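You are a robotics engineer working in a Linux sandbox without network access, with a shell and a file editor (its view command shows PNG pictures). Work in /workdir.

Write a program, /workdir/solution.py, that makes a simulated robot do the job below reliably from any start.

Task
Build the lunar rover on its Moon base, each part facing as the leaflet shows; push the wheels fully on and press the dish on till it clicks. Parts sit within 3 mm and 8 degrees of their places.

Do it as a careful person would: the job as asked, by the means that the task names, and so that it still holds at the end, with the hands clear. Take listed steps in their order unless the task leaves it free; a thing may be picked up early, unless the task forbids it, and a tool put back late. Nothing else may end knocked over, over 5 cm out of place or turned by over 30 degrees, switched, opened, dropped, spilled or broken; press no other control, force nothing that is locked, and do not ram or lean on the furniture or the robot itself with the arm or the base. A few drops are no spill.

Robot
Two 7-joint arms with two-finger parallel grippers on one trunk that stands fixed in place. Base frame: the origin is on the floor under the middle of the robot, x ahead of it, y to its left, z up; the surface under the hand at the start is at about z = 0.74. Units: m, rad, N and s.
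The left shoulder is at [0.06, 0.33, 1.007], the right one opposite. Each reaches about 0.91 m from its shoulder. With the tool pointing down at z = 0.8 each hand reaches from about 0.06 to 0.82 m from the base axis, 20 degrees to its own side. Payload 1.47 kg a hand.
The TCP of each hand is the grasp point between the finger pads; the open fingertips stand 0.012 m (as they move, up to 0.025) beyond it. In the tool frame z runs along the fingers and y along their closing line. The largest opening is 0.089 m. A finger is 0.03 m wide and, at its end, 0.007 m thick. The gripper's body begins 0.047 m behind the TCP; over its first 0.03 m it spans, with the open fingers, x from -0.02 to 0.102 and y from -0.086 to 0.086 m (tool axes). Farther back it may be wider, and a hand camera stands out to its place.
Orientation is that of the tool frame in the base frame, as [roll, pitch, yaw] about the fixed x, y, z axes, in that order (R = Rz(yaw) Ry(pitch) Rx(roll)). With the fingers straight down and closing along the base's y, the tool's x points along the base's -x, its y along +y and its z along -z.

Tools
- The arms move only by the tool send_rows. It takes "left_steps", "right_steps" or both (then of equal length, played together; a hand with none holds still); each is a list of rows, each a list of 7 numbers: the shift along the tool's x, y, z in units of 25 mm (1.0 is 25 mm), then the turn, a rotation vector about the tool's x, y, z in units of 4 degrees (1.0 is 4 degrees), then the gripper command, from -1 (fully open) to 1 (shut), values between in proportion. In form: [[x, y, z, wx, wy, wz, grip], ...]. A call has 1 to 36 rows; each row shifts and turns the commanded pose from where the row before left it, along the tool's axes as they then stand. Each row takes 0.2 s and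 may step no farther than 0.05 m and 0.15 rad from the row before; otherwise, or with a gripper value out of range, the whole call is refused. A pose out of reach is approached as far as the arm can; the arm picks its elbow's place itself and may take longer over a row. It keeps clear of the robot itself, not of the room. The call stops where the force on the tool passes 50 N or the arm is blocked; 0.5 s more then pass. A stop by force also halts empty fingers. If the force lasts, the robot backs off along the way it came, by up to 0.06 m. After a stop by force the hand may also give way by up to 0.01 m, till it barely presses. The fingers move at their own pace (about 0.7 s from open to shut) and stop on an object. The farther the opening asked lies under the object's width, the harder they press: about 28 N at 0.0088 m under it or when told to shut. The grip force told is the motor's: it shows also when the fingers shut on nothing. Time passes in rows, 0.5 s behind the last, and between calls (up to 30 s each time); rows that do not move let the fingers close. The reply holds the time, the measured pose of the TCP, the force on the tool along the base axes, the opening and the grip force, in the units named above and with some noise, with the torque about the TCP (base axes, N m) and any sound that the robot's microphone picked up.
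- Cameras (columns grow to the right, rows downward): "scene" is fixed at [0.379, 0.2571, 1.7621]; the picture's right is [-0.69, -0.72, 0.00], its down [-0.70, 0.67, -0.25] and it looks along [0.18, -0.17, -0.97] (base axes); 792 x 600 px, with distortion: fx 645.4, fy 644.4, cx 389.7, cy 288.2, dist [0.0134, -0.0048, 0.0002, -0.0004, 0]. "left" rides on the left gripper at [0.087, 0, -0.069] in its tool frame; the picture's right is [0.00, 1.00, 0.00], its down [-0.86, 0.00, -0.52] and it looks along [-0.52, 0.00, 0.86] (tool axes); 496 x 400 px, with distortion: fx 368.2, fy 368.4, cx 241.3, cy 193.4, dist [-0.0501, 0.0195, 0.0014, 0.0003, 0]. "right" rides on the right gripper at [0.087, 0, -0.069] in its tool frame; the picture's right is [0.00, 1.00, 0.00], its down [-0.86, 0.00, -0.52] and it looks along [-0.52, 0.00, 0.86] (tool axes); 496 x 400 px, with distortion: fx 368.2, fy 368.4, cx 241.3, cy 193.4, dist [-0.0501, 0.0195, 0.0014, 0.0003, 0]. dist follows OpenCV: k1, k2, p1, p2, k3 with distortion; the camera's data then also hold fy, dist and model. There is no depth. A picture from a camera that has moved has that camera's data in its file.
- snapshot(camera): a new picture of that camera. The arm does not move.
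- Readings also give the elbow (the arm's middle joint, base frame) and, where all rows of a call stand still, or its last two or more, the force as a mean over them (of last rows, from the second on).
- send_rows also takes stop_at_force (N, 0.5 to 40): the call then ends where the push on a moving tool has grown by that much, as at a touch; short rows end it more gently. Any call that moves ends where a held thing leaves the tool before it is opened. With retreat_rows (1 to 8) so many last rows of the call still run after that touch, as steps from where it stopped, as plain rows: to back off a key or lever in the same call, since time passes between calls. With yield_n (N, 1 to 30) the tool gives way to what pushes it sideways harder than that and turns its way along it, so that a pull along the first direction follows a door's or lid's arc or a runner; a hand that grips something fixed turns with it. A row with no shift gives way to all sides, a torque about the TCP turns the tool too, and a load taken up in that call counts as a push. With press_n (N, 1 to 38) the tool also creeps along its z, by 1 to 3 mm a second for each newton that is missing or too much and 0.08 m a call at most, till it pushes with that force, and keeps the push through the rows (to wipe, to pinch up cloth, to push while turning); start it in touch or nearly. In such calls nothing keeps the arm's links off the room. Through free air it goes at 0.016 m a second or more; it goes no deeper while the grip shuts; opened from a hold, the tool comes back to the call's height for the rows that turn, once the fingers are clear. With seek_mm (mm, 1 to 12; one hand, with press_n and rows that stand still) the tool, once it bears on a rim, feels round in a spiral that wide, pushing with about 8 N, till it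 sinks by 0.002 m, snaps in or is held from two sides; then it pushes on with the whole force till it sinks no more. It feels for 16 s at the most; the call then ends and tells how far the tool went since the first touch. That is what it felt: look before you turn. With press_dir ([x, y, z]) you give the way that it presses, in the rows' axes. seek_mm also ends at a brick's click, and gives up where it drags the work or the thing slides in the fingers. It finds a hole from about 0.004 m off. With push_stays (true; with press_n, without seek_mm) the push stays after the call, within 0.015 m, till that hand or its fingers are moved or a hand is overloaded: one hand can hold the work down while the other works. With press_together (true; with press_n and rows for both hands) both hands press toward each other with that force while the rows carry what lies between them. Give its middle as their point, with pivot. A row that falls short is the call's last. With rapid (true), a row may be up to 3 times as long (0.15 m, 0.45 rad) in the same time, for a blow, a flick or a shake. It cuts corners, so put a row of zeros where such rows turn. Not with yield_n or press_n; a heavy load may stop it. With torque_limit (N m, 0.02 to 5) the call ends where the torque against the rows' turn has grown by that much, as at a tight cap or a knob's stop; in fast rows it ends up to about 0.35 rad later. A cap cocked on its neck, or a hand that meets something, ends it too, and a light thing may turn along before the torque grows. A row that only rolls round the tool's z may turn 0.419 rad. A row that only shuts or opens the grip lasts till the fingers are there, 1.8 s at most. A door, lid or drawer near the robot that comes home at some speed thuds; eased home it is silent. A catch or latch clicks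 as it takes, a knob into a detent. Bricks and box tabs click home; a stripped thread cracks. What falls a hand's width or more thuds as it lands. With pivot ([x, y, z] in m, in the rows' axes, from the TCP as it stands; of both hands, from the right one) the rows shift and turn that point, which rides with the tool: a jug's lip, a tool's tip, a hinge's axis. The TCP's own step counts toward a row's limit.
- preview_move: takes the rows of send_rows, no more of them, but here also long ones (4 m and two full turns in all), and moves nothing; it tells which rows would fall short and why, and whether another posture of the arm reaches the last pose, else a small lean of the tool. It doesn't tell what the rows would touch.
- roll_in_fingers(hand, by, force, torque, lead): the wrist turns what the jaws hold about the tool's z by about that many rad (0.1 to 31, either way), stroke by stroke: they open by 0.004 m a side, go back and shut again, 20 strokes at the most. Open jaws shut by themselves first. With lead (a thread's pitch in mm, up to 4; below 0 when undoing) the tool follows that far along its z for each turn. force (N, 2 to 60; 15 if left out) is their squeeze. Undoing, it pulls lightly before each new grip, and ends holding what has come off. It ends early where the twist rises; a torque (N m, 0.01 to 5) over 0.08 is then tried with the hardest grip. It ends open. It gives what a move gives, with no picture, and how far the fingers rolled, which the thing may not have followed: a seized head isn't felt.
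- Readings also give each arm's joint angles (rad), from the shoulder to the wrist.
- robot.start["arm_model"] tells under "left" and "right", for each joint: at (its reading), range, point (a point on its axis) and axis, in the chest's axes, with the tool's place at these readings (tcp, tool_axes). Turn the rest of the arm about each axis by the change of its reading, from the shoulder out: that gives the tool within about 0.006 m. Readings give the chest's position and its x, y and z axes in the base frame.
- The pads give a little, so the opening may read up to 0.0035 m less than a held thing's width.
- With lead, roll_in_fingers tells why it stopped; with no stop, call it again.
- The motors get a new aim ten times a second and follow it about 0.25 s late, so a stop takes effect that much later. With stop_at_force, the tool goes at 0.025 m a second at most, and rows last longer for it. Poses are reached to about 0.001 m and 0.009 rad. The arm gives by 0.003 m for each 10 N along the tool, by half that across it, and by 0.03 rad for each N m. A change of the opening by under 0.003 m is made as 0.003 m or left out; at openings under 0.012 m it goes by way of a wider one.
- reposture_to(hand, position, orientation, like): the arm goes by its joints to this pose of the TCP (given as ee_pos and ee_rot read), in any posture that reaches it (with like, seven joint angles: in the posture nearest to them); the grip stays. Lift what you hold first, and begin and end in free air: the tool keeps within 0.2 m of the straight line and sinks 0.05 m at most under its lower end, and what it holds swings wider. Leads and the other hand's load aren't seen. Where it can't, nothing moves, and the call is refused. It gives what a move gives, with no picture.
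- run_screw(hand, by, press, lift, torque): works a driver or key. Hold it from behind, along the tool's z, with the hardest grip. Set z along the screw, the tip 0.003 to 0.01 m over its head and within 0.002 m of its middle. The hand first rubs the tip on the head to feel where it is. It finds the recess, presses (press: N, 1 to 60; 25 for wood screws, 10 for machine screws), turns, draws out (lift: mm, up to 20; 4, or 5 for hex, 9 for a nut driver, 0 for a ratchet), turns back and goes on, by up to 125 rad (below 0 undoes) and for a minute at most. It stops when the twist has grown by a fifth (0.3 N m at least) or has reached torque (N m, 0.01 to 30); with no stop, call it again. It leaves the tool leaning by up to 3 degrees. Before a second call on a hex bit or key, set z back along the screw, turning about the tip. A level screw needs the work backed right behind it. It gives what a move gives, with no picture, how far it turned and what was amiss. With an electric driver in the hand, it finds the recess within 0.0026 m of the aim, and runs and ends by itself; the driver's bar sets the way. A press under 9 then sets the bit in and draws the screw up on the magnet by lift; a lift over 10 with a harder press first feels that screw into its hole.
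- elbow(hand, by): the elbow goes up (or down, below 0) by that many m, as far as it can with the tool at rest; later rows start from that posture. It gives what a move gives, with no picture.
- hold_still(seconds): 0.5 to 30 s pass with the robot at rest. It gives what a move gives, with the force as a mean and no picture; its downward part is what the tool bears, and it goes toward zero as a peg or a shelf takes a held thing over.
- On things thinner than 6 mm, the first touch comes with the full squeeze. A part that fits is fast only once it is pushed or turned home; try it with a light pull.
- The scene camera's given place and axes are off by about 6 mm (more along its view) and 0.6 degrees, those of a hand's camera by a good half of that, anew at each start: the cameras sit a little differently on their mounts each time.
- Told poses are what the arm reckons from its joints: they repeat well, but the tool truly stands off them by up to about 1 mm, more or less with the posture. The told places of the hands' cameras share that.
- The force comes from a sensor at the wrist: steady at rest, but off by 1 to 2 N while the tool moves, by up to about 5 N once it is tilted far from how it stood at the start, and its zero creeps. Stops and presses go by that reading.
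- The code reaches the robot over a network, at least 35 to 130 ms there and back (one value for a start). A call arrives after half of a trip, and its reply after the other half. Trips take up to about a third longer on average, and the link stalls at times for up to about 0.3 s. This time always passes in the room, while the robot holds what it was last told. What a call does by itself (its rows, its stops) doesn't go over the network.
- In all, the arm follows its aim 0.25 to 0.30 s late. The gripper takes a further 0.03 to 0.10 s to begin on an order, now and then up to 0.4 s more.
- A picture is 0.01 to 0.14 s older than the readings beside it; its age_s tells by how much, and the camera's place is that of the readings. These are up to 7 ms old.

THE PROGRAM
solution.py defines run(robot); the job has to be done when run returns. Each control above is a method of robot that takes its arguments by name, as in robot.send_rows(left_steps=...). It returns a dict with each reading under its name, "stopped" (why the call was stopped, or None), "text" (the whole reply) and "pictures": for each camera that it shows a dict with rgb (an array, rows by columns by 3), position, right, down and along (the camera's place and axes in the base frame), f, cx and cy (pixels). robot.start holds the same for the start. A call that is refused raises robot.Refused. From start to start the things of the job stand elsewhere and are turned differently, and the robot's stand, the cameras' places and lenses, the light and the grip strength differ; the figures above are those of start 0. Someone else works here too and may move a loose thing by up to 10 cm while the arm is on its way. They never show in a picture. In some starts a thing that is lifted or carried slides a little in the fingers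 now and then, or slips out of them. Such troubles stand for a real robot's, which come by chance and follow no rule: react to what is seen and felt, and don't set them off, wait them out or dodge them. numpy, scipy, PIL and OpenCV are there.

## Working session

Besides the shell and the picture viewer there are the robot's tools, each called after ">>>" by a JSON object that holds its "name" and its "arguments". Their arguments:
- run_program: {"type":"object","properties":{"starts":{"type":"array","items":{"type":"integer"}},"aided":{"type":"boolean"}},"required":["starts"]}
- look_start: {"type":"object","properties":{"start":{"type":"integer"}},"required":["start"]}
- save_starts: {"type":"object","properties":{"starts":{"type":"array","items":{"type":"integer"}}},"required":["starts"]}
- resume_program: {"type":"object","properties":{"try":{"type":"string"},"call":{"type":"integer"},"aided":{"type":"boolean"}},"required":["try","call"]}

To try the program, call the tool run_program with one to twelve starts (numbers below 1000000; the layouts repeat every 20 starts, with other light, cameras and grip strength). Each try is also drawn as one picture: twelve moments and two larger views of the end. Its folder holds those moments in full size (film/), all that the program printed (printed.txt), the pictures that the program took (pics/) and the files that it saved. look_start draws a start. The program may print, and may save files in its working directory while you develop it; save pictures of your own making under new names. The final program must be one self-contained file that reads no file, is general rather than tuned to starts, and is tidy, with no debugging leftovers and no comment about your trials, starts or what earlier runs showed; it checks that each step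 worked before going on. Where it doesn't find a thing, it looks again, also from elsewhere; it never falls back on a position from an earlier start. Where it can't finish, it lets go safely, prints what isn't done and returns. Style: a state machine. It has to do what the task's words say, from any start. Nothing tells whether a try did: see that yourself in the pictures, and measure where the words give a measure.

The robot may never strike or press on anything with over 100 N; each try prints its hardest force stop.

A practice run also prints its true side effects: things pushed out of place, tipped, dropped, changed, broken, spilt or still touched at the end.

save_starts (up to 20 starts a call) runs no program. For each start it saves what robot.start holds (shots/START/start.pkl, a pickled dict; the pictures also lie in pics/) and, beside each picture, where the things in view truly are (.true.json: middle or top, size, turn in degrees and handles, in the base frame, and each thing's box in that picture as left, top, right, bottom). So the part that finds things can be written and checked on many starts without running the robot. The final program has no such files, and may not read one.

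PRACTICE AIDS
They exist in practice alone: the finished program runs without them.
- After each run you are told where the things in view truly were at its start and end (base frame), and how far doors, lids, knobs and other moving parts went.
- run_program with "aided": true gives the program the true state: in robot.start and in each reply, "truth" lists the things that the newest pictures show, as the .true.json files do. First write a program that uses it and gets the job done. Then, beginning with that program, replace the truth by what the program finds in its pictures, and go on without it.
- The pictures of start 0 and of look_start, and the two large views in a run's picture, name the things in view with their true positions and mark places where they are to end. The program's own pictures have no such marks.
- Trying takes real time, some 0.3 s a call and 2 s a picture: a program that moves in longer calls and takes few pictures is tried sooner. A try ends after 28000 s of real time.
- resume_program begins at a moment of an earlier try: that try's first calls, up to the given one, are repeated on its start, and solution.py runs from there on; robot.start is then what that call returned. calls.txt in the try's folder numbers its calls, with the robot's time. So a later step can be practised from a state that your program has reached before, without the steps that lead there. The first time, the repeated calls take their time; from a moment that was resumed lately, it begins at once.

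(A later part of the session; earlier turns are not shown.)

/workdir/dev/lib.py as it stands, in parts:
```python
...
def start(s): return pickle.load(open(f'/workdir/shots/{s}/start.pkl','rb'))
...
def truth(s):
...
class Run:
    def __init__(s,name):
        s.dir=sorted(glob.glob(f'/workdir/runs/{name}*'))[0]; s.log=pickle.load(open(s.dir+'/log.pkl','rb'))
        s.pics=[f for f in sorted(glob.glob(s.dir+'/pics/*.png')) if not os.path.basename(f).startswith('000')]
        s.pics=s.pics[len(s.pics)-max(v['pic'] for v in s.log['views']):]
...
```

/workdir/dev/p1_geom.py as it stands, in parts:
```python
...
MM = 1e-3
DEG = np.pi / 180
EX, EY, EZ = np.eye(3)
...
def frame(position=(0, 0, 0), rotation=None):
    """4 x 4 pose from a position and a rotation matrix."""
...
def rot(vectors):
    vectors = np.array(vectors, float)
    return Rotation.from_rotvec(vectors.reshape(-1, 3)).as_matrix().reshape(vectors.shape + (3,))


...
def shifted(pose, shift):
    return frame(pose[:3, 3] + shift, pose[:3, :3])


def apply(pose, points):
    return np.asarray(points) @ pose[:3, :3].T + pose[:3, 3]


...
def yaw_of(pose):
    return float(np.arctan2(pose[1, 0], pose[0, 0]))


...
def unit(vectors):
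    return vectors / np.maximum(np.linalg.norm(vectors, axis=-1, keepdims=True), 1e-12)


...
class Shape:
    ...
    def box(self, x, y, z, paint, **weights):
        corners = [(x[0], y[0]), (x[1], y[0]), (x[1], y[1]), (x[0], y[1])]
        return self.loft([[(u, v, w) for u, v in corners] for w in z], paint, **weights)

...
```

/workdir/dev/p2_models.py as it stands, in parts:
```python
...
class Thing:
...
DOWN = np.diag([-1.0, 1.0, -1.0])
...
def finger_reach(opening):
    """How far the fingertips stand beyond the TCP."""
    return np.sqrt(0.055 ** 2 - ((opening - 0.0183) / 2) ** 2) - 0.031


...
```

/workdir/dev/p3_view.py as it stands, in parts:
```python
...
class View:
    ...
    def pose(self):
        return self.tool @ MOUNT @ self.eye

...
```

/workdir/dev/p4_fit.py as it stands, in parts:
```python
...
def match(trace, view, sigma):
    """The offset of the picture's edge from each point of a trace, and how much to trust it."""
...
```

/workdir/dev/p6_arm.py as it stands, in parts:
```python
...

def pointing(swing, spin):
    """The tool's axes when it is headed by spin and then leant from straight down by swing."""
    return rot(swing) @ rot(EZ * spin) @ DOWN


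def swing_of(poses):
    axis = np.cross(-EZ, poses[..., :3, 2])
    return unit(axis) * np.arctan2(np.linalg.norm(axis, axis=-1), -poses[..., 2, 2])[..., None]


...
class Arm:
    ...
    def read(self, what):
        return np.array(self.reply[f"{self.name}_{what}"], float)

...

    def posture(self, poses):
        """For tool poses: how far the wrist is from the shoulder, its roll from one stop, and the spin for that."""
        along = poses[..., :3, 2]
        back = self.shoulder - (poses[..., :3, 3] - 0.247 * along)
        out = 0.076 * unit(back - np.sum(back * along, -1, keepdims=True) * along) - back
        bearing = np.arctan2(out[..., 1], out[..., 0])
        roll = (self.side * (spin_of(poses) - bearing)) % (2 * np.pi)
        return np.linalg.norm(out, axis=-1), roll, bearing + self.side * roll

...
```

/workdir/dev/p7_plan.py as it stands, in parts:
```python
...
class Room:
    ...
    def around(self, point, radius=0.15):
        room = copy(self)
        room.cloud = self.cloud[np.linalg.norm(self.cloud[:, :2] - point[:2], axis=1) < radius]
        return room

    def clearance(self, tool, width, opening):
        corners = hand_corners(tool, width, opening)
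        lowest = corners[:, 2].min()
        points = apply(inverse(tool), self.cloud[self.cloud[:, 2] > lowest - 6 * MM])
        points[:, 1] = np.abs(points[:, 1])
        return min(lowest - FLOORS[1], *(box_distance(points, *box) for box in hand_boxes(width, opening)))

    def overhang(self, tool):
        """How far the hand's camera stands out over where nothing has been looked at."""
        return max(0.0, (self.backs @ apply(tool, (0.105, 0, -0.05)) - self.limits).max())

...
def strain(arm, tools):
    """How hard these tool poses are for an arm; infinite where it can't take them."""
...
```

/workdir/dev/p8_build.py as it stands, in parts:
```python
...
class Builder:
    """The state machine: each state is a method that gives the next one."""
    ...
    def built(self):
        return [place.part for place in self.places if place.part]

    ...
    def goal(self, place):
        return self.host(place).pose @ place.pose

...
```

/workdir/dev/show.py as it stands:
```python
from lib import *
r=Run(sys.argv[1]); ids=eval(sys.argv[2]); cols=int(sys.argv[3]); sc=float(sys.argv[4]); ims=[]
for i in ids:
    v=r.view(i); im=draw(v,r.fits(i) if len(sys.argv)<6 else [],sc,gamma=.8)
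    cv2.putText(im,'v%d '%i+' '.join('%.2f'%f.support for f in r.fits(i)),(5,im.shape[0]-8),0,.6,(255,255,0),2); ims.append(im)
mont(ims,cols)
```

View /workdir/runs/011_start12/film.png

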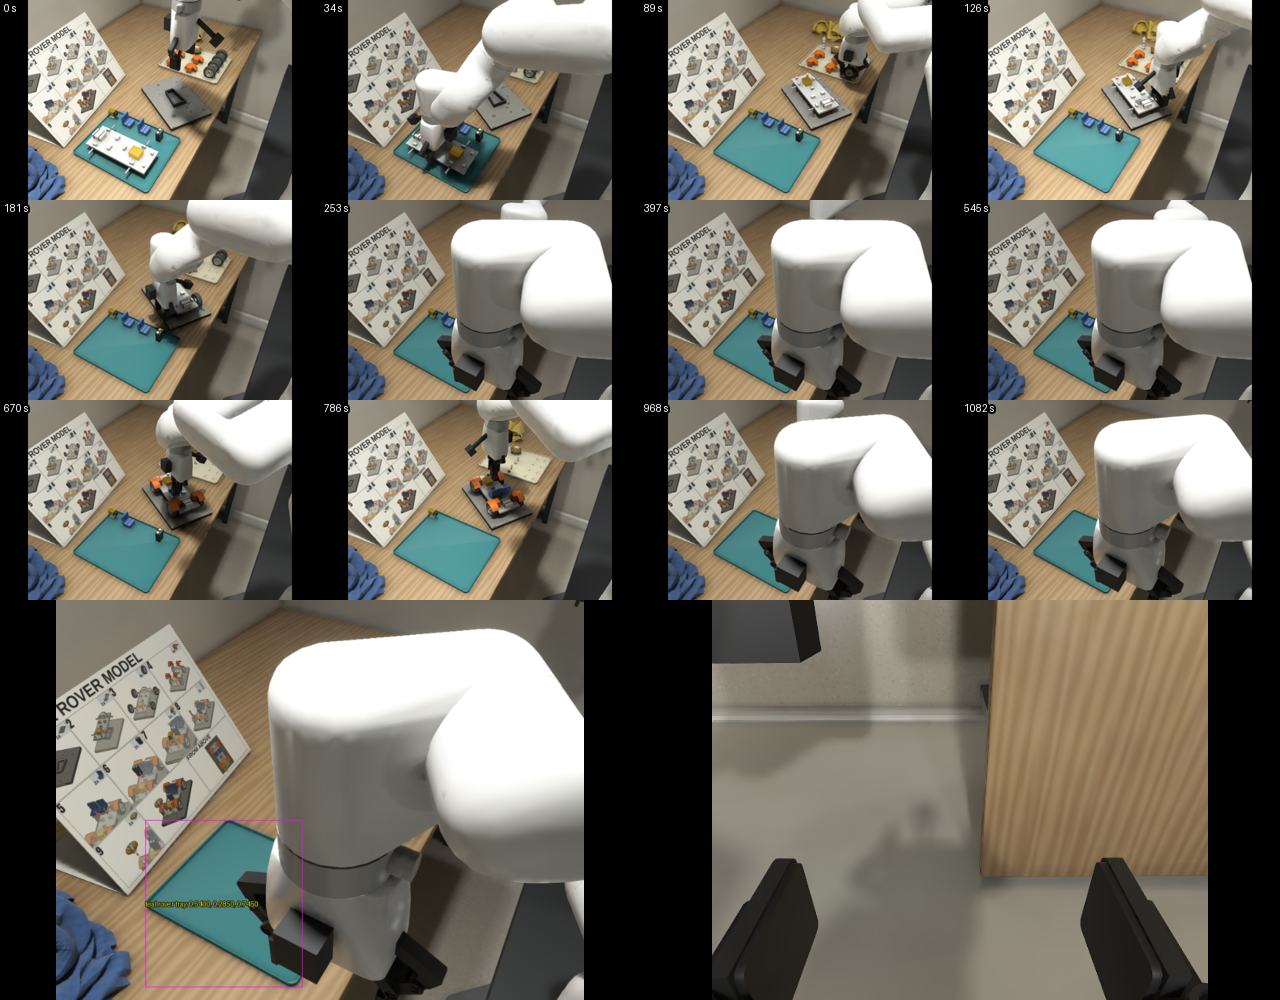

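```bash
cd /workdir; python3 - <<'E'
import re
cur=None; out=[]
for l in open('runs/011_start12/dev.txt'):
    l=l.rstrip()
    m=re.match(r'\s+(gate|push|pull|in) short (\S+) \[(.*?)\] push (\S+) \[(.*?)\](.*)',l)
    if m:
        lat=[float(x) for x in m[5].split()]
        out.append('%s%s:%s%s'%({'pull':'<','push':'','gate':'g','in':'i'}[m[1]],m[2],m[4],' !'+m[6].strip()[:25] if m[6].strip() else '')); continue
    if out: print('     ',' '.join(out)); out=[]
    if l.startswith('   #') and 'heard' not in l and 'stopped' not in l: continue
    if any(k in l for k in('GRASP','CARRY','ALIGN','CHOOSE')): continue
    print(l[:130])
E
```

```text
#0 t0 r0 SURVEY
#12 t0 r12 APPROACH chassis left [544. 319. 744.] cost 4.7 w85 lean 0/0 roll 181/2
   v6 measure_held sup 0.62 moved [-0. -0.  0.] [ 0.2 -0.   0. ]
   v7 measure_host sup 0.56 moved [-1.1 -0.3 -0. ] [-0.1  0.1  0.1]
   v7 measure_host sup 0.68 moved [-0.5 -0.4 -0.2] [-0.1 -0.  -0.3]
   v8 measure_held sup 0.60 moved [-0.1 -0.  -0. ] [ 0.2 -0.1  0. ]
   v9 measure_host sup 0.54 moved [-1.5 -0.1 -0. ] [-0.1  0.  -0. ]
   v9 measure_host sup 0.70 moved [-1.1 -0.5 -0.1] [-0.1 -0.   0.1]
#40 t58 r53 INSERT chassis
   #42 t61 l 21 {'yield_n': 2, 'stop_at_force': 8} [0.5095, 0.0181, 0.7988] F [-0.1, 0.0, -0.9] o 0.0847 stopped in row 10 (left h
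      i13.7:0.4 !stopped in row 10 (left h
#42 t61 r57 RELEASE chassis off [-0.6  0.6 13.7] [ 0.2 -0.3 -0. ]
   v10 release sup 0.72 moved [-0.9  1.3  0.5] [ 0.3  0.3 -0. ]
#47 t0 r63 APPROACH wheel left [ 445. -190.  771.] cost 3.5 w53 lean 0/0 roll 143/280
   v13 measure_held sup 0.80 moved [-0.2 -0.  -1.9] [-0.3 -1.1  0.1]
   v13 measure_rover sup 0.77 moved [ 0.8 -0.6 -0. ] [ 0.1 -0.2 -0. ]
   v14 measure_held sup 0.68 moved [-0.  0. -0.] [-0.4 -0.   0.1]
   v14 measure_rover sup 0.71 moved [-0.3 -0.4  0.6] [ 0.2 -0.3 -0. ]
#73 t107 r105 INSERT wheel
      g22.9:0.0 22.9:0.3 21.7:0.3 20.6:0.2 19.3:0.1 19.5:0.3 18.5:0.2 17.1:0.4 17.2:0.1 16.2:0.4 13.9:0.6 11.5:0.4 10.2:0.4 7.8:0.1 5.5:0.2 3.9:0.4 3.5:0.4 2.5:0.5 1.1:0.6 0.5:0.4 0.5:0.4 -0.4:1.9 -0.4:2.9 -0.6:4.3 -0.7:5.5 -0.6:5.6 -0.6:6.6 -1.4:7.9 -2.2:7.8 -2.8:7.9 -2.8:8.1 <-2.8:8.1 <-2.8:7.1 <-2.8:5.9 <-2.7:4.1 <-2.7:3.9 <-2.7:2.6 -2.7:2.8 -2.7:4.0
#112 t140 r145 RELEASE wheel off [ 2.7 -0.8  0. ] [ 0.4 -0.2  0.4]
   v15 measure_rover sup 0.82 moved [ 1.5 -0.2 -0. ] [ 0.2 -0.2 -1.1]
   v15 release sup 0.77 moved [-0.2 -0.  -0.1] [ 0.1 -0.6  0.2]
#117 t0 r152 APPROACH wheel left [ 445. -240.  771.] cost 3.9 w53 lean 0/0 roll 145/82
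   v18 measure_held sup 0.78 moved [-0.2  0.   0.5] [-0.2  0.6  0. ]
   v18 measure_rover sup 0.84 moved [-1.7  0.3  0.1] [0.1 0.2 0. ]
   v19 measure_held sup 0.70 moved [-0.2  0.   0.5] [-0.5  0.7  0.1]
   v19 measure_rover sup 0.79 moved [ 0.4 -0.   0.7] [-0.   0.4  0. ]
#135 t175 r182 INSERT wheel
      g22.6:0.0 21.8:0.1 21.1:0.3 20.0:0.1 20.1:0.1 19.0:0.5 17.5:0.1 16.9:0.0 16.4:0.4 13.9:0.1 11.6:0.0 10.5:0.4 8.1:0.2 5.8:0.0 4.5:0.3 3.5:-0.1 2.1:0.3 2.1:0.3 1.1:0.3 -0.0:0.4 -0.0:0.4 -1.0:0.2 -1.0:2.7 -1.1:2.6 -1.4:4.6 -1.4:4.8 -1.6:5.5 -1.7:6.3 -1.8:7.5 -2.9:7.9 -2.9:7.8 -4.0:7.6 -4.6:7.7 -5.7:7.5 <-5.7:6.9 <-5.6:5.7 <-5.5:4.2 <-5.5:4.5 <-5.4:2.7 <-5.4:2.6 -5.4:2.7 -5.5:3.7
#177 t209 r235 RELEASE wheel off [-5.5 -0.4 -0.5] [-0.2  0.1 -0.3]
   v20 measure_rover sup 0.81 moved [-3.2 -0.7  0.4] [0.1 0.2 1.5]
   v20 release sup 0.82 moved [ 0.6  0.  -0.5] [-0.5  0.2  0.2]
#182 t0 r242 APPROACH wheel right [ 445. -290.  771.] cost 3.5 w53 lean 0/0 roll 278/152
   v23 measure_held sup 0.75 moved [-0.3 -0.   0.5] [-0.1  0.4  0. ]
   v23 measure_rover sup 0.76 moved [ 1.5 -0.3  0.1] [ 0.1 -0.4  0.1]
   v24 measure_held sup 0.71 moved [-0.4 -0.   0.5] [0.  0.2 0. ]
   v24 measure_rover sup 0.72 moved [ 0.2 -0.2  0.8] [ 0.2 -0.7 -0.1]
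#211 t260 r286 INSERT wheel
      g22.8:0.0 21.9:-0.1 21.9:-0.1 20.5:-0.1 19.5:0.1 19.7:0.1 18.1:-0.1 17.4:-0.2 17.1:-0.1 15.8:-0.1 13.8:0.2 11.4:0.1 10.1:0.1 7.6:-0.0 5.4:-0.1 4.1:0.2 2.9:-0.1 2.1:0.1 1.6:0.2 0.7:-0.1 -0.9:0.3 -0.7:0.1 -0.9:2.4 -1.0:3.6 -1.1:5.7 -1.0:8.3 <-1.1:5.9 <-1.1:5.9 <-1.0:3.8 <-0.9:1.0 <-0.9:0.6 <0.8:-0.3 -0.7:0.0 -0.6:-0.2 -0.8:2.3 -0.9:3.3
#247 t290 r344 RELEASE wheel off [0.9 0.3 0.5] [ 0.1  0.2 -0. ]
   v25 measure_rover sup 0.71 moved [-1.1  0.  -1.2] [ 0.1 -0.1  0.5]
   v25 release sup 0.80 moved [0.4 0.2 1.4] [ 0.2 -0.4  0. ]
#252 t0 r351 APPROACH wheel right [ 445. -340.  771.] cost 3.5 w53 lean 0/0 roll 270/337
   v28 measure_held sup 0.80 moved [-0.2  0.   0.4] [-0.3  0.4 -0.1]
   v28 measure_rover sup 0.83 moved [-0.2  0.4  0.3] [0.1 0.3 0.1]
   v29 measure_held sup 0.69 moved [-0.2  0.   0.5] [-0.4  0.6  0. ]
   v29 measure_rover sup 0.67 moved [ 0.5 -0.  -0.7] [-0.2  0.1 -0.1]
#275 t330 r385 INSERT wheel
      g22.8:0.0 21.6:0.1 21.6:0.1 20.6:0.1 19.0:0.0 19.1:0.0 18.4:0.1 17.2:0.2 16.7:-0.0 16.1:0.5 13.6:0.3 11.3:0.2 9.9:0.1 7.5:0.3 5.1:0.3 3.5:0.2 2.7:0.5 2.6:0.4 1.4:0.3 0.6:0.3 -0.8:0.6 -0.8:0.5 -1.4:1.5 -1.7:3.1 -2.0:4.5 -2.0:4.5 -2.1:6.1 -2.2:6.9 -3.3:7.7 -3.9:7.7 -4.1:8.3 <-4.4:7.0 <-4.3:4.9 <-4.2:5.1 <-4.1:2.9 <-3.8:1.2 <-3.8:1.4 -3.8:1.5 -4.0:3.1
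#314 t363 r444 RELEASE wheel off [ 4.  -0.5 -0.7] [-0.1  0.2 -0.1]
   v30 measure_rover sup 0.70 moved [-2.5  0.7  0.2] [ 0.2 -0.2 -1.1]
   v30 release sup 0.84 moved [ 0.3 -0.1 -0.2] [ 0.4  0.9 -0.3]
#319 t0 r450 APPROACH fender right [ 535. -180.  744.] cost 6.5 w40 lean 0/0 roll 16/63
   v33 measure_held sup 0.84 moved [-0.1 -0.   0.1] [0.1 0.1 0. ]
   v33 measure_rover sup 0.83 moved [ 0.4 -0.1 -0.3] [ 0.   0.1 -0.2]
   v34 measure_held sup 0.83 moved [-0.1 -0.   0.1] [ 0.   0.1 -0. ]
   v34 measure_rover sup 0.84 moved [ 0.1 -0.1  0.1] [ 0.   0.1 -0. ]
#342 t402 r480 INSERT fender
      g13.1:0.0 12.0:0.0 10.8:0.0 10.8:0.1 9.7:0.2 8.6:0.2 7.5:0.3 7.6:0.2 6.6:0.2 5.5:0.3 3.1:0.2 3.4:0.2 2.2:0.1 1.1:0.1 0.4:0.7 0.3:2.7 0.2:2.9 0.1:4.7 -0.8:5.9 -0.8:6.3 -1.0:7.8 -1.1:7.4 -1.2:9.5 -1.5:9.6 -1.6:10.6 <-1.7:9.2 <-1.7:9.2 <-1.7:7.2 <-1.6:6.3 <-1.3:4.1 <-1.2:3.3 -1.2:4.9
#374 t429 r542 RELEASE fender off [ 0.2  1.4 -1.2] [ 0.2 -0.   0.2]
   v35 measure_rover sup 0.82 moved [ 0.6  0.3 -0.2] [ 0.   0.1 -0. ]
   v35 release sup 0.79 moved [-0.3 -0.2  0.6] [-0.3  3.9 -0.6]
#379 t0 r550 APPROACH fender right [ 630. -180.  744.] cost 6.6 w40 lean 0/0 roll 14/259
   v38 measure_held sup 0.75 moved [ 0.1 -0.1 -0.1] [-0.1  0.1 -0. ]
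   v38 measure_rover sup 0.77 moved [-0.  -0.6 -0.4] [-0.  -0.2  0. ]
   v39 measure_held sup 0.75 moved [ 0.2 -0.  -0.2] [-0. -0. -0.]
   v39 measure_rover sup 0.74 moved [-0.3  0.  -0. ] [ 0.  -0.2  0. ]
#403 t467 r582 INSERT fender
      g13.2:0.0 12.0:0.2 10.9:0.2 11.1:0.1 9.8:0.2 9.0:0.2 8.7:0.2 7.5:0.3 6.1:0.2 3.9:0.3 4.2:0.4 3.0:0.2 2.0:0.3 0.8:0.3 0.9:0.3 0.5:1.6 0.4:2.9 0.1:4.3 -0.6:5.2 -0.7:5.0 -0.8:5.7 -1.0:7.0 -1.5:8.3 -1.6:8.2 -1.7:10.3 <-1.7:8.4 <-1.7:8.5 <-1.8:7.3 <-1.7:5.8 <-1.7:4.3 <-1.6:3.3 -1.5:4.2
#435 t494 r625 RELEASE fender off [ 0.8  1.5 -1.5] [ 0.2 -0.1 -0.1]
   v40 measure_rover sup 0.78 moved [ 0.  -0.6 -0.2] [ 0.1 -0.3 -0.3]
   v40 release sup 0.79 moved [-0.1  0.2  0.4] [ 0.1  1.  -1.4]
#440 t0 r631 APPROACH fender right [ 535. -253.  744.] cost 6.0 w40 lean 0/0 roll 188/258
   v43 measure_held sup 0.78 moved [-0.1  0.2  2.4] [ 0.7 -1.7 -0.1]
   v43 measure_rover sup 0.73 moved [-0.2 -0.   0.1] [ 0.1 -0.   0.1]
   v44 measure_held sup 0.79 moved [-0.  0.  0.] [0.  0.1 0.1]
   v44 measure_rover sup 0.67 moved [-0.1  0.2  0.2] [ 0.2 -0.  -0. ]
#463 t529 r662 INSERT fender
      g12.7:0.0 12.7:-0.2 11.6:0.0 10.5:-0.1 9.1:0.0 9.2:-0.1 8.3:-0.1 6.9:-0.3 6.2:-0.0 4.9:-0.1 3.7:-0.1 2.6:-0.0 1.6:0.1 1.6:-0.1 0.5:-0.0 0.1:1.7 0.1:2.7 0.0:4.9 -0.1:6.7 -0.1:6.6 -0.1:8.6 -0.2:10.5 <-0.2:8.7 <-0.2:6.6 <-0.2:6.8 <-0.2:4.8 <-0.1:2.9 <0.1:1.2 0.0:2.6 -0.1:4.8
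#493 t554 r701 RELEASE fender off [-0.2  0.7 -0.1] [ 0.1  0.2 -0.1]
   v45 measure_rover sup 0.71 moved [ 0.6 -0.3  0.1] [0.1 0.1 0.2]
   v45 release sup 0.77 moved [0.1 0.4 0.7] [0.  3.4 0.1]
#498 t0 r706 APPROACH fender right [ 630. -253.  744.] cost 5.8 w40 lean 0/0 roll 186/67
   v48 measure_held sup 0.77 moved [-0.   0.1 -0.1] [ 0.2 -0.1 -0. ]
   v48 measure_rover sup 0.65 moved [-0.2  0.8 -0.1] [ 0.1 -0.1  0. ]
   v49 measure_held sup 0.81 moved [ 0.1  0.1 -0.3] [-0.1  0.1 -0.1]
   v49 measure_rover sup 0.65 moved [-0.3 -0.3  0.1] [-0.  0.  0.]
#519 t589 r738 INSERT fender
      g12.8:0.0 12.7:0.0 11.5:0.0 10.3:0.1 10.4:0.1 9.4:0.2 8.2:0.2 7.4:0.1 6.3:0.3 5.3:0.7 2.7:0.3 2.4:0.2 1.3:0.1 0.4:0.8 0.4:1.9 0.3:2.3 -0.1:3.5 -0.1:4.7 -0.1:4.6 -0.3:5.9 -0.6:6.8 -0.9:6.5 -1.0:8.6 -1.0:8.5 -1.1:10.0 -1.5:11.7 <-1.5:10.4 <-1.4:9.0 <-1.4:8.8 <-1.4:7.3 <-1.4:6.4 <-1.4:5.1 -1.4:6.5
#552 t617 r793 RELEASE fender off [ 1.7 -0.  -1.4] [ 0.2 -0.   0. ]
   SHORT right [ 0.1 -1.5  3.9] [ 0.1  0.  -0. ] [ 0.054  0.785  0.775  1.389 -0.557  1.194 -1.67 ] ight_finger_force: 0.0
right_joint angles: [0.054, 0.785, 0.775, 1.389, -0.557, 1.194, -1.67]
right_elbow: [0.2908, -0.2811, 1.188]
right joints allow a turn about the tool's z of: [5.061, -1.571]
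chest position: [-0.0, -0.0001, 1.0069]
chest axes: [[1.0, 0.0, 0.0], [0.0, 1.0, 0.0], [0.0, 0.0, 1.0]]
   v50 measure_rover sup 0.64 moved [-0.4  0.6 -0.2] [0.  0.  0.4]
   v50 release sup 0.77 moved [-0.  -0.   0.8] [0.2 4.4 0.2]
#557 t0 r802 APPROACH seat left [525. 207. 744.] cost 1.2 w6 lean 0/0 roll 284/90
   v53 measure_held sup 0.74 moved [-0.5  0.1 -0.1] [0.  1.7 0. ]
   v53 measure_rover sup 0.60 moved [-0.8 -0.2  0.2] [-0.1 -0.1  0. ]
   v54 measure_held sup 0.71 moved [-0.2  0.1 -0.5] [-0.1  1.7  0. ]
   v54 measure_rover sup 0.61 moved [-0.2  0.   0.5] [-0.1  0.2  0.2]
#587 t669 r847 INSERT seat
      g12.7:0.0 11.9:0.1 11.9:0.1 10.6:0.2 10.0:0.8 9.6:2.3 9.6:2.4 7.3:0.3 6.3:0.6 4.4:0.6 4.3:0.2 3.6:0.5 2.2:0.4 1.3:0.4 1.1:-0.1 0.5:0.9 0.4:3.1 0.4:5.2 0.4:7.6 0.4:9.1 0.4:9.1 0.5:11.5 <0.5:11.3 <0.5:9.4 <0.5:7.3 <0.5:5.0 <0.5:5.0 <0.5:3.2 0.5:3.2
#616 t693 r895 RELEASE seat off [ 0.1 -0.6  0.5] [-0.1 -0.2 -0. ]
   v55 measure_rover sup 0.59 moved [ 0.1 -0.5  0.2] [-0.2 -0.2 -0.3]
   v55 release sup 0.75 moved [-0.4  0.   1.2] [0.6 0.  0.9]
#621 t0 r901 APPROACH seat left [590. 207. 744.] cost 1.1 w6 lean 0/0 roll 103/275
   v58 measure_held sup 0.73 moved [-0.2 -0.  -0.1] [ 0.3  1.3 -0.1]
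   v58 measure_rover sup 0.65 moved [1.6 0.3 0.2] [ 0.2 -0.5 -0.1]
   v59 measure_held sup 0.65 moved [-0.1 -0.1 -0.1] [0.3 1.3 0. ]
   v59 measure_rover sup 0.58 moved [-0.1  0.   0.3] [ 0.2 -0.4  0.1]
#647 t733 r934 INSERT seat
      g12.9:0.0 11.6:-0.0 10.7:0.1 10.7:0.2 9.9:0.3 8.5:0.2 7.3:0.5 7.4:0.1 6.3:0.1 3.9:0.3 3.1:0.2 3.2:0.3 2.0:0.2 0.8:0.2 0.8:2.0 0.7:2.5 0.5:4.0 0.5:7.2 0.5:6.4 0.5:8.5 0.4:10.2 <0.5:8.1 <0.6:6.4 <0.6:6.1 <0.6:4.4 <0.7:2.8 <0.5:1.4 0.5:2.9 0.4:4.9
#676 t757 r987 RELEASE seat off [0.2 0.4 0.4] [-0.1 -0.   0.3]
   v60 measure_rover sup 0.61 moved [1.  0.5 0.3] [ 0.2 -0.7 -0.2]
   v60 release sup 0.75 moved [0.3 0.1 0.3] [-0.1 -0.4  0.3]
#681 t0 r993 APPROACH console left [465. 210. 744.] cost 1.3 w16 lean 0/1 roll 107/272
   v63 measure_held sup 0.65 moved [-0.8  0.   0.8] [ 0.3  0.4 -0.4]
   v63 measure_rover sup 0.54 moved [-0.3  0.2  0.2] [0.1 0.3 0.1]
   v64 measure_held sup 0.64 moved [-0.7  0.1  0.7] [ 0.4  0.3 -0.5]
   v64 measure_rover sup 0.43 moved [-0.5 -0.   0.8] [0.4 0.4 0. ]
#705 t799 r1028 INSERT console
      g13.4:0.0 12.3:0.0 11.2:0.2 10.4:0.3 10.4:0.3 9.4:0.1 9.1:2.0 7.5:0.1 6.7:0.1 6.7:-0.0 5.4:0.2 3.0:0.0 2.3:-0.2 1.1:0.1 1.1:0.2 0.3:0.7 0.2:2.6 0.2:4.6 0.2:6.2 0.2:6.1 0.1:7.8 0.1:9.8 0.2:11.2 <0.2:9.9 <0.2:7.8 <0.2:6.5 <0.2:6.4 <0.3:4.6 <0.3:3.2 0.3:4.6
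#735 t824 r1091 RELEASE console off [-0.3 -1.   0.3] [-0.1  0.1 -0.2]
   v65 measure_rover sup 0.50 moved [ 0.3 -0.6  0.3] [0.2 0.  0.1]
   v65 release sup 0.80 moved [ 0.2 -0.3  0.4] [ 0.1 -0.5  0.9]
#740 t0 r1100 APPROACH camera left [658. 207. 744.] cost 6.6 w15 lean 0/0 roll 12/179
   v68 measure_held sup 0.73 moved [ 0.7 -0.  -0.9] [-0.2  0.3  0.3]
   v68 measure_rover sup 0.58 moved [-0.1 -2.1  0.8] [-0.1 -0.1 -0. ]
   v69 measure_held sup 0.74 moved [ 0.6 -0.  -0.7] [-0.1  0.4  0.3]
   v69 measure_rover sup 0.57 moved [-0.3  0.6  0.4] [-0.  -0.3 -0. ]
#771 t874 r1143 INSERT camera
      g13.8:0.0 12.5:-0.0 11.3:-0.1 11.4:0.1 10.5:0.0 9.8:0.8 9.4:1.5 8.3:1.3 7.8:1.5 5.7:0.3 4.6:0.9 3.7:0.5 2.5:0.0 2.2:0.4 0.9:0.2 0.2:0.5 -0.7:1.2 -1.3:0.5 -1.5:1.6 -1.7:1.8 -3.1:2.1 -3.5:2.3 -4.6:2.8 -5.0:3.7 <-5.0:2.9 <-4.8:1.7 <-3.5:1.0 <-3.0:0.9 <-2.4:1.3 <-1.0:1.2 -1.9:0.9 -2.1:1.7 -2.4:2.0 -4.1:2.3 -4.4:2.2 -4.9:3.4
#807 t904 r1236 RELEASE camera off [-0.  -0.9 -4.9] [-0.   0.4  0. ]
   v70 measure_rover sup 0.60 moved [0.  0.3 0.5] [-0.1 -0.   0.1]
   v70 release sup 0.74 moved [-0.   0.6  0.3] [ 0.1  0.  -0.5]
#812 t0 r1244 APPROACH mast right [ 640. -343.  744.] cost 3.2 w12 lean 0/0 roll 88/31
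   v73 measure_held sup 0.73 moved [-0.  0. -0.] [-0.  -0.1 -0.1]
   v73 measure_rover sup 0.57 moved [-0.8  0.9 -0.3] [0.  0.4 0.1]
   v74 measure_held sup 0.70 moved [ 0.1  0.  -0.1] [-0. -0. -0.]
   v74 measure_rover sup 0.48 moved [-0.   0.3  0.1] [-0.1  0.3  0. ]
#841 t950 r1286 INSERT mast
      g13.8:0.0 12.5:-0.1 11.4:-0.0 11.5:-0.0 10.5:0.2 9.3:0.4 8.1:0.2 8.2:0.1 7.2:0.2 6.1:0.1 3.9:0.2 3.4:-0.1 2.4:-0.0 1.4:-0.1 1.3:-0.0 0.4:0.4 0.2:1.8 -0.6:1.8 -1.8:2.3 -1.8:2.4 -2.5:4.1 -3.0:4.2 -3.5:4.2 -4.1:4.8 -4.3:6.0 -4.3:5.9 -4.5:7.3 -4.6:8.9 -4.8:9.0 -5.3:10.4 <-5.4:9.2 <-5.5:7.7 <-5.5:6.0 <-5.5:4.3 <-5.4:4.2 <-5.4:2.6 -5.3:2.7 -5.3:4.0
#879 t981 r1375 RELEASE mast off [ 2.2 -1.4 -5.3] [ 0.2 -0.   0.2]
   v75 measure_rover sup 0.30 moved [ 0.6 -1.6 -0. ] [ 0.7 -0.2 -1.5]
   v75 release sup 0.70 moved [-0.2 -2.6 -6. ] [ 4.8 -0.8 -0.6]
#884 t0 r1392 APPROACH dish right [ 573. -342.  744.] cost 4.5 w12 lean 0/0 roll 333/76
   v78 measure_held sup 0.73 moved [-0.4 -0.   0.6] [-0.3 -0.3  0. ]
   v78 measure_rover sup 0.41 moved [ 0.4 -2.1 -0.5] [ 0.5  0.1 -0.1]
   v78 measure_host sup 0.51 moved [ 0.1  0.9 -0.3] [ 3.  -0.8 -0.1]
   v79 measure_held sup 0.75 moved [-0.4 -0.1  0.6] [-0.2 -0.2  0. ]
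   v79 measure_rover sup 0.42 moved [ 0.8  0.4 -0.7] [ 0.4 -0.  -0.7]
   v79 measure_host sup 0.65 moved [ 0.4 -0.1 -0.1] [1.4 0.6 0. ]
#918 t1039 r1439 INSERT dish
      g9.3:0.0 9.3:-0.0 8.1:-0.0 7.0:-0.2 6.1:-0.1 6.1:-0.1 4.8:-0.0 3.6:-0.1 3.7:-0.2 2.9:0.1 1.6:-0.1 0.5:0.1 0.8:0.8 -0.5:1.3 -1.1:1.2 -1.6:1.5 -1.6:2.3 -1.9:3.5 -2.2:5.3 -2.3:5.2 -2.4:6.7 -3.0:7.4 -3.2:7.4 -3.3:8.0 -3.6:9.2 -3.8:10.7 -4.0:10.7 -4.1:12.1 -4.2:12.1 -4.4:13.2 -5.1:14.6 <-5.2:13.6 <-5.2:12.2 <-5.0:10.6 <-5.0:9.3 <-5.0:8.0 <-5.0:7.9 -5.1:8.0
#956 t1070 r1534 RELEASE dish off [ 1.6  1.7 -5.1] [ 0.3 -0.3 -0. ]
   SHORT right [ 1.6 -0.9  5.1] [ 0.4  0.1 -0. ] [-0.086  0.559  0.688  1.515 -0.288  1.223 -1.649] t_finger_force: 0.0
right_joint angles: [-0.086, 0.559, 0.688, 1.515, -0.288, 1.223, -1.649]
right_elbow: [0.2521, -0.3131, 1.2341]
right joints allow a turn about the tool's z of: [5.061, -1.745]
chest position: [-0.0, -0.0001, 1.0069]
chest axes: [[1.0, 0.0, 0.0], [0.0, 1.0, 0.0], [0.0, 0.0, 1.0]]
   v80 measure_rover sup 0.44 moved [ 0.1 -0.6 -0.7] [ 0.4 -0.   0.1]
   v80 release sup 0.32 moved [-0.4 -4.2 -0.1] [-0.2 -0.3 -0.1]
#961 t0 r1545 FINISH dish
```

```bash
cd /workdir/dev; python3 show.py 011 "[70,74,75,78,79,80]" 3 1.1; cat ../runs/011_start12/calls.txt | tail -5 | cut -c1-200; ls ../runs/011_start12/film ../runs/011_start12/pics | head -30
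```

```text
959 1075.0 s send_rows
960 1076.1 s hold_still
961 1076.1 s snapshot
962 1077.7 s send_rows
963 1082.0 s send_rows
../runs/011_start12/film:
00_0s.png
01_34s.png
02_89s.png
03_126s.png
04_181s.png
05_253s.png
06_397s.png
07_545s.png
08_670s.png
09_786s.png
10_968s.png
11_1082s.png

../runs/011_start12/pics:
000_left.json
000_left.png
000_right.json
000_right.png
000_scene.json
000_scene.png
003_left.json
003_left.png
007_left.json
007_left.png
011_right.json
011_right.png
014_right.json
014_right.png
020_left.json
```

View /workdir/pics/m.png

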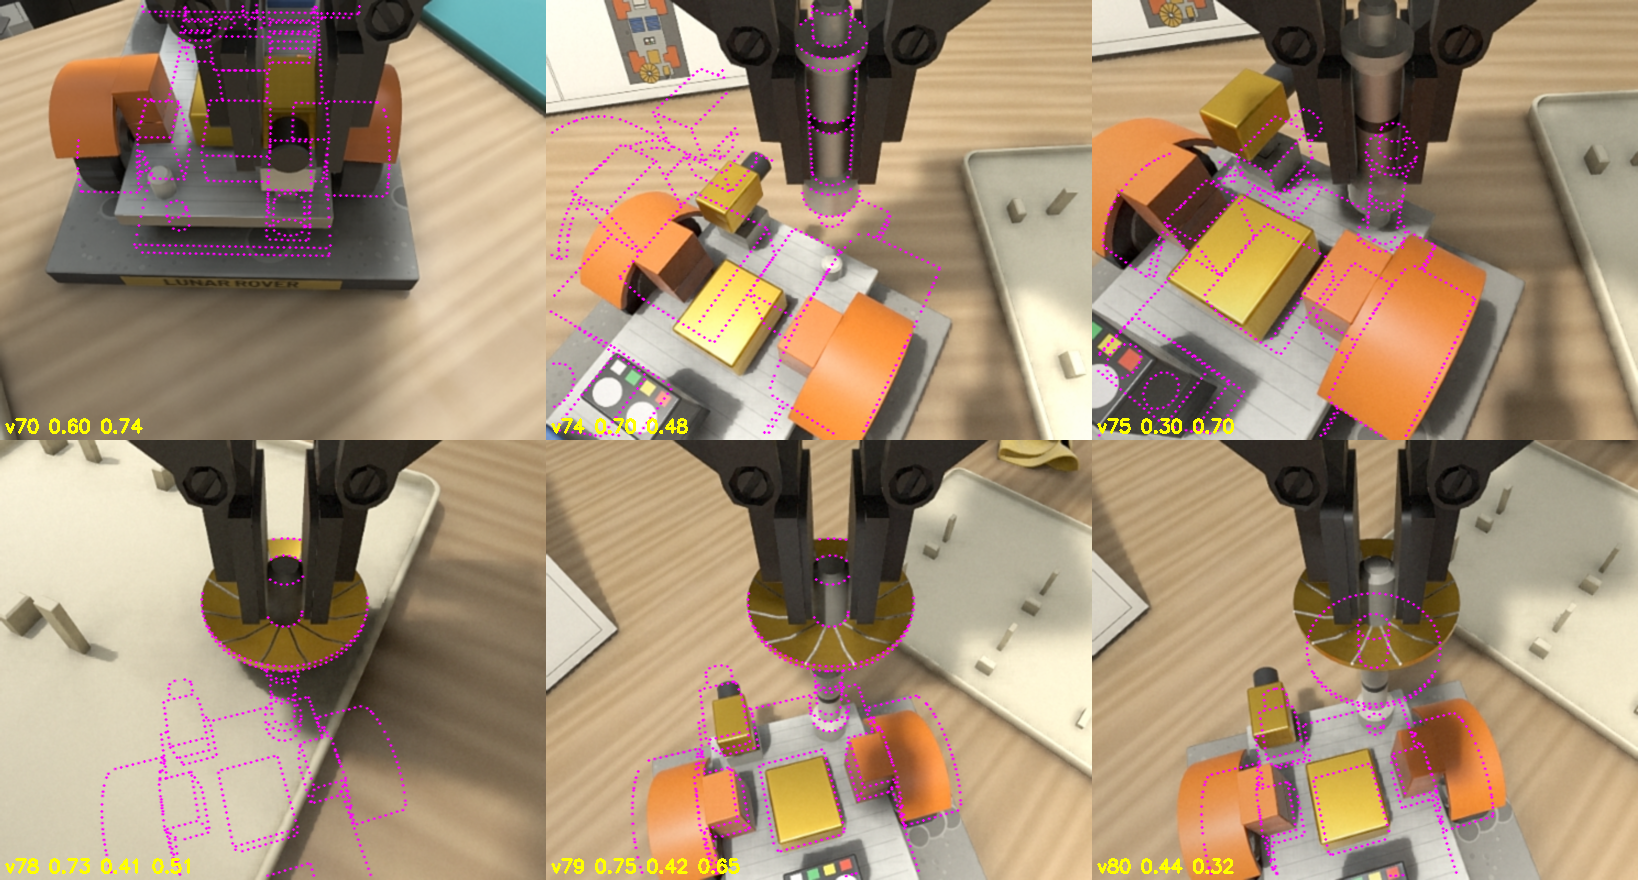

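```bash
cd /workdir/dev; ls ../runs/011_start12/pics/*.png | xargs -n1 basename | sort -n | tail -4; sed -i "s|sorted(glob.glob(s.dir+'/pics/\*.png'))|sorted(glob.glob(s.dir+'/pics/*.png'),key=lambda f:int(os.path.basename(f).split('_')[0]))|" lib.py; python3 show.py 011 "[70,74,75,78,79,80]" 3 1.1
```

```text
957_right.png
962_right.png
970_right.png
1020_right.png
```

View /workdir/pics/m.png

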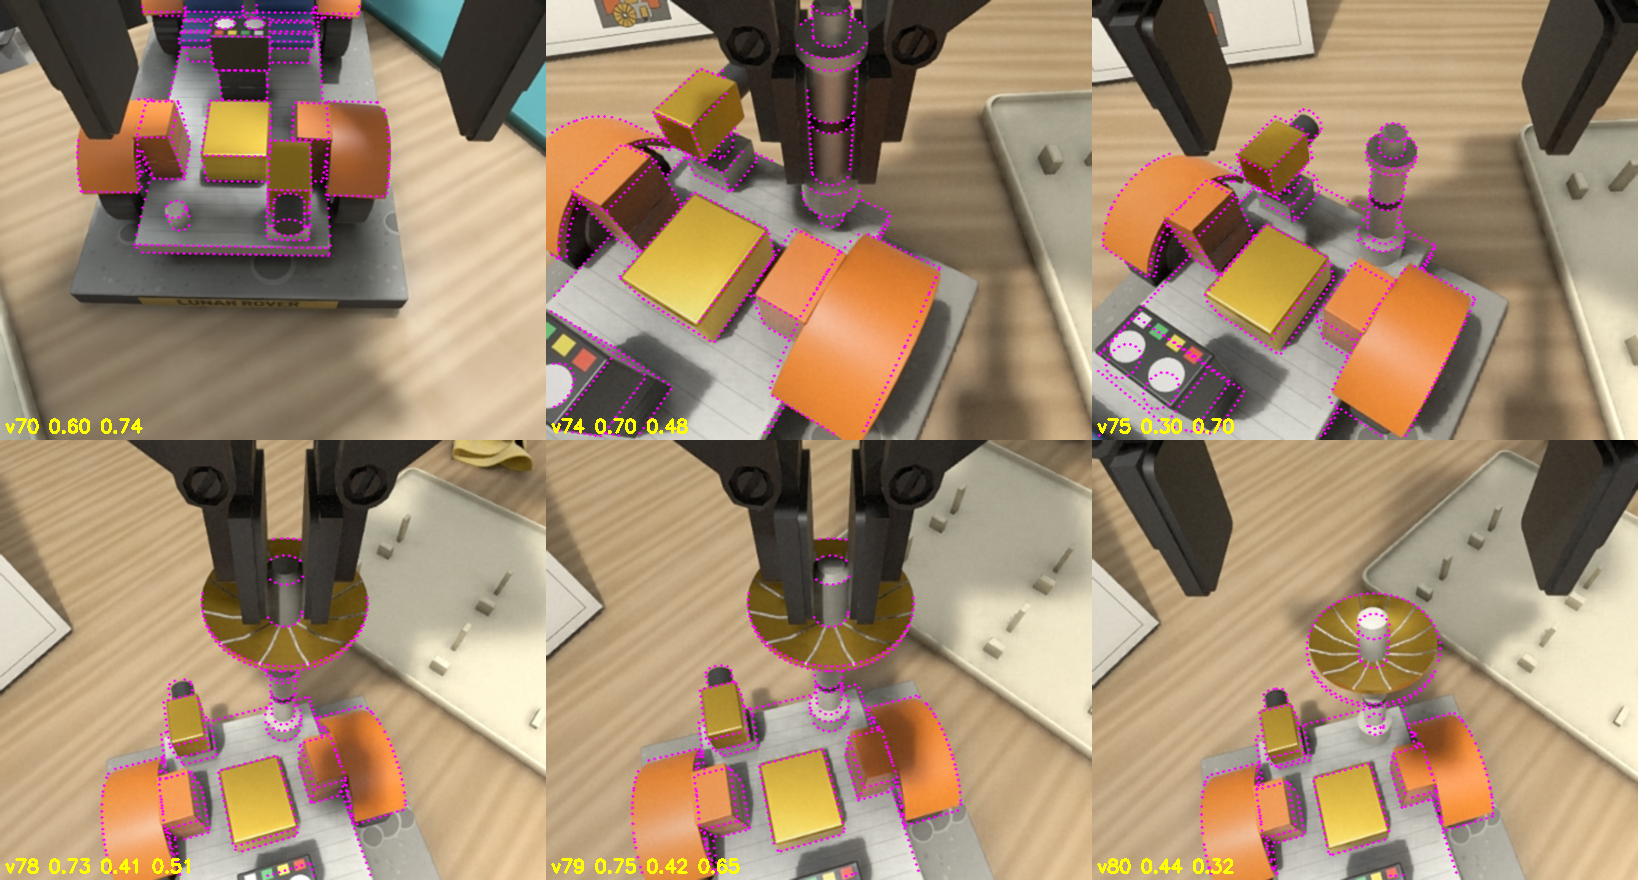

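```bash
cd /workdir/dev
python3 - <<'E'
s=open('p6_arm.py').read()
s=s.replace('''    def posture(self, poses):
        """For tool poses: how far the wrist is from the shoulder, its roll from one stop, and the spin for that."""
        along = poses[..., :3, 2]
        back = self.shoulder - (poses[..., :3, 3] - 0.247 * along)
        out = 0.076 * unit(back - np.sum(back * along, -1, keepdims=True) * along) - back
        bearing''','''    def wrist(self, poses):
        """Where the wrist is for these tool poses, seen from the shoulder."""
        along = poses[..., :3, 2]
        back = self.shoulder - (poses[..., :3, 3] - 0.247 * along)
        return 0.076 * unit(back - np.sum(back * along, -1, keepdims=True) * along) - back

    def balls(self, pose):
        """Hand and forearm at a tool pose, as balls: their middles and radii."""
        wrist = self.wrist(pose)
        reach, out = np.linalg.norm(wrist), unit(wrist)
        ahead = (reach ** 2 + UPPER_ARM ** 2 - FOREARM ** 2) / (2 * reach)
        elbow = ahead * out + np.sqrt(max(UPPER_ARM ** 2 - ahead ** 2, 0)) * unit(EZ - out[2] * out)
        return (np.r_[apply(pose, HAND_BALLS[:, :3]), self.shoulder + np.linspace(wrist, elbow, 6)],
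                np.r_[HAND_BALLS[:, 3], np.full(6, 0.06)])

    def posture(self, poses):
        """For tool poses: how far the wrist is from the shoulder, its roll from one stop, and the spin for that."""
        out = self.wrist(poses)
        bearing''')
s=s.replace('''def pointing(swing''','''UPPER_ARM, FOREARM = 0.298, 0.351
HAND_BALLS = np.array([(0, 0, 0, 25), (0, 0, -40, 45), (0, 40, -85, 45), (0, -40, -85, 45), (80, 0, -70, 35),
                       (0, 0, -140, 50), (0, 0, -195, 50), (0, 0, -247, 55)]) * MM


def pointing(swing''',1)
open('p6_arm.py','w').write(s)
s=open('p7_plan.py').read()
s+='''

def touches(arm, point, room):
    """The best tool poses that set the shut fingertips on a point from above, each with its cost."""
    room, found = room.around(point), []
    for spin, axis, lean in product(range(0, 360, 20), (EX, EY), range(-40, 41, 10)):
        axes = rot(EZ * spin * DEG) @ DOWN @ rot(axis * lean * DEG)
        edge = np.r_[-np.sign(axes[2, :2].round(3)) * (0.014, 0.007), finger_reach(0)]
        tool = frame(point - axes @ edge, axes)
        cost = strain(arm, tool[None])[0] + room.overhang(tool) / 0.004
        if cost < np.inf and (lean or axis is EX) and room.clearance(shifted(tool, EZ * 8 * MM), 0, 0) > 3 * MM:
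            found.append((cost, tool))
    return sorted(found, key=lambda touch: touch[0])[:120]


def separation(balls, others):
    return (np.linalg.norm(balls[0][:, None] - others[0], axis=2) - balls[1][:, None] - others[1]).min()


def best_pair(arms, points, room):
    """The cheapest way for two arms to touch a point each: its cost and the two tool poses."""
    options = [[(cost, tool, arm.balls(tool)) for cost, tool in touches(arm, point, room)]
               for arm, point in zip(arms, points)]
    pairs = ((one[0] + other[0] + (max(0, 0.06 - separation(one[2], other[2])) / 0.012) ** 2, (one[1], other[1]))
             for one, other in product(*options))
    return min(pairs, key=lambda pair: pair[0], default=(np.inf, None))
'''
open('p7_plan.py','w').write(s)
E
cat > t_press.py <<'E'
from lib import *
class R: pass
for s in range(20):
    r=R(); r.start=start(s); T=truth(s); b=Builder(r)
    base=[t for t in T if t.kind=='base']
    if not base: print(s,'no base'); continue
    b.base=base[0]; b.extent=np.concatenate([t.cloud for t in T])
    for p in b.places: p.part=Thing(p.kind,b.goal(p))
    pts=[apply(b.built[0].pose,np.array([0,77,51.6])*MM),apply(b.built[-1].pose,EZ*32.6*MM)]
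    t0=time.time(); A=list(b.arms.values())
    res=[(best_pair(a,pts,b.room()),a) for a in (A,A[::-1])]
    (c,tools),a=min(res,key=lambda x:x[0][0])
    print(s,(b.base.pose[:2,3]*1e3).round(),'yaw %.0f'%(yaw_of(b.base.pose)/DEG),'costs',[round(x[0][0],1) for x in res],'holder',a[0].name,'lean',[round(np.linalg.norm(swing_of(t))/DEG) for t in tools],'sep %.0f'%(separation(a[0].balls(tools[0]),a[1].balls(tools[1]))*1e3),'%.1fs'%(time.time()-t0))
E
python3 t_press.py
```

```text
0 [555. 104.] yaw -176 costs [np.float64(46.7), np.float64(0.0)] holder right lean [0, 0] sep 61 0.9s
1 [587.  32.] yaw -105 costs [np.float64(8.1), np.float64(1.2)] holder right lean [10, 0] sep 58 0.9s
2 [503.  70.] yaw 13 costs [np.float64(0.0), np.float64(10.9)] holder left lean [0, 0] sep 63 1.0s
3 [481. 180.] yaw -96 costs [np.float64(8.3), np.float64(1.3)] holder right lean [10, 0] sep 62 0.9s
4 [595.  64.] yaw -102 costs [np.float64(9.5), np.float64(2.6)] holder right lean [20, 0] sep 69 0.9s
5 [670. 124.] yaw 79 costs [np.float64(6.9), np.float64(8.0)] holder left lean [0, 40] sep 66 0.6s
6 [482. -15.] yaw 105 costs [np.float64(2.3), np.float64(1.2)] holder right lean [10, 0] sep 63 1.0s
7 [630.  64.] yaw 62 costs [np.float64(2.6), np.float64(9.5)] holder left lean [0, 20] sep 60 0.8s
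8 [553.  75.] yaw 113 costs [np.float64(5.5), np.float64(1.2)] holder right lean [10, 0] sep 58 0.9s
9 [637.  10.] yaw -152 costs [np.float64(22.7), np.float64(0.2)] holder right lean [0, 0] sep 65 0.8s
10 [441.   4.] yaw -81 costs [np.float64(2.4), np.float64(2.4)] holder left lean [10, 10] sep 58 1.0s
11 [393.  96.] yaw -114 costs [np.float64(10.1), np.float64(0.0)] holder right lean [0, 0] sep 66 1.1s
12 [505.  21.] yaw 57 costs [np.float64(0.0), np.float64(6.6)] holder left lean [0, 0] sep 69 1.0s
13 [520.  39.] yaw -81 costs [np.float64(3.8), np.float64(2.7)] holder right lean [20, 0] sep 58 1.0s
14 [527. -45.] yaw 107 costs [np.float64(2.6), np.float64(1.6)] holder right lean [0, 10] sep 54 1.0s
15 [525.  37.] yaw -104 costs [np.float64(8.5), np.float64(1.2)] holder right lean [10, 0] sep 72 1.0s
16 [537. -41.] yaw -86 costs [np.float64(3.8), np.float64(3.0)] holder right lean [20, 0] sep 53 1.0s
17 [635.   9.] yaw -64 costs [np.float64(2.6), np.float64(8.8)] holder left lean [20, 0] sep 65 0.7s
18 [530.  25.] yaw -78 costs [np.float64(2.9), np.float64(3.8)] holder left lean [20, 0] sep 54 1.0s
19 [413.  61.] yaw -110 costs [np.float64(6.7), np.float64(0.0)] holder right lean [0, 0] sep 60 1.1s
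```

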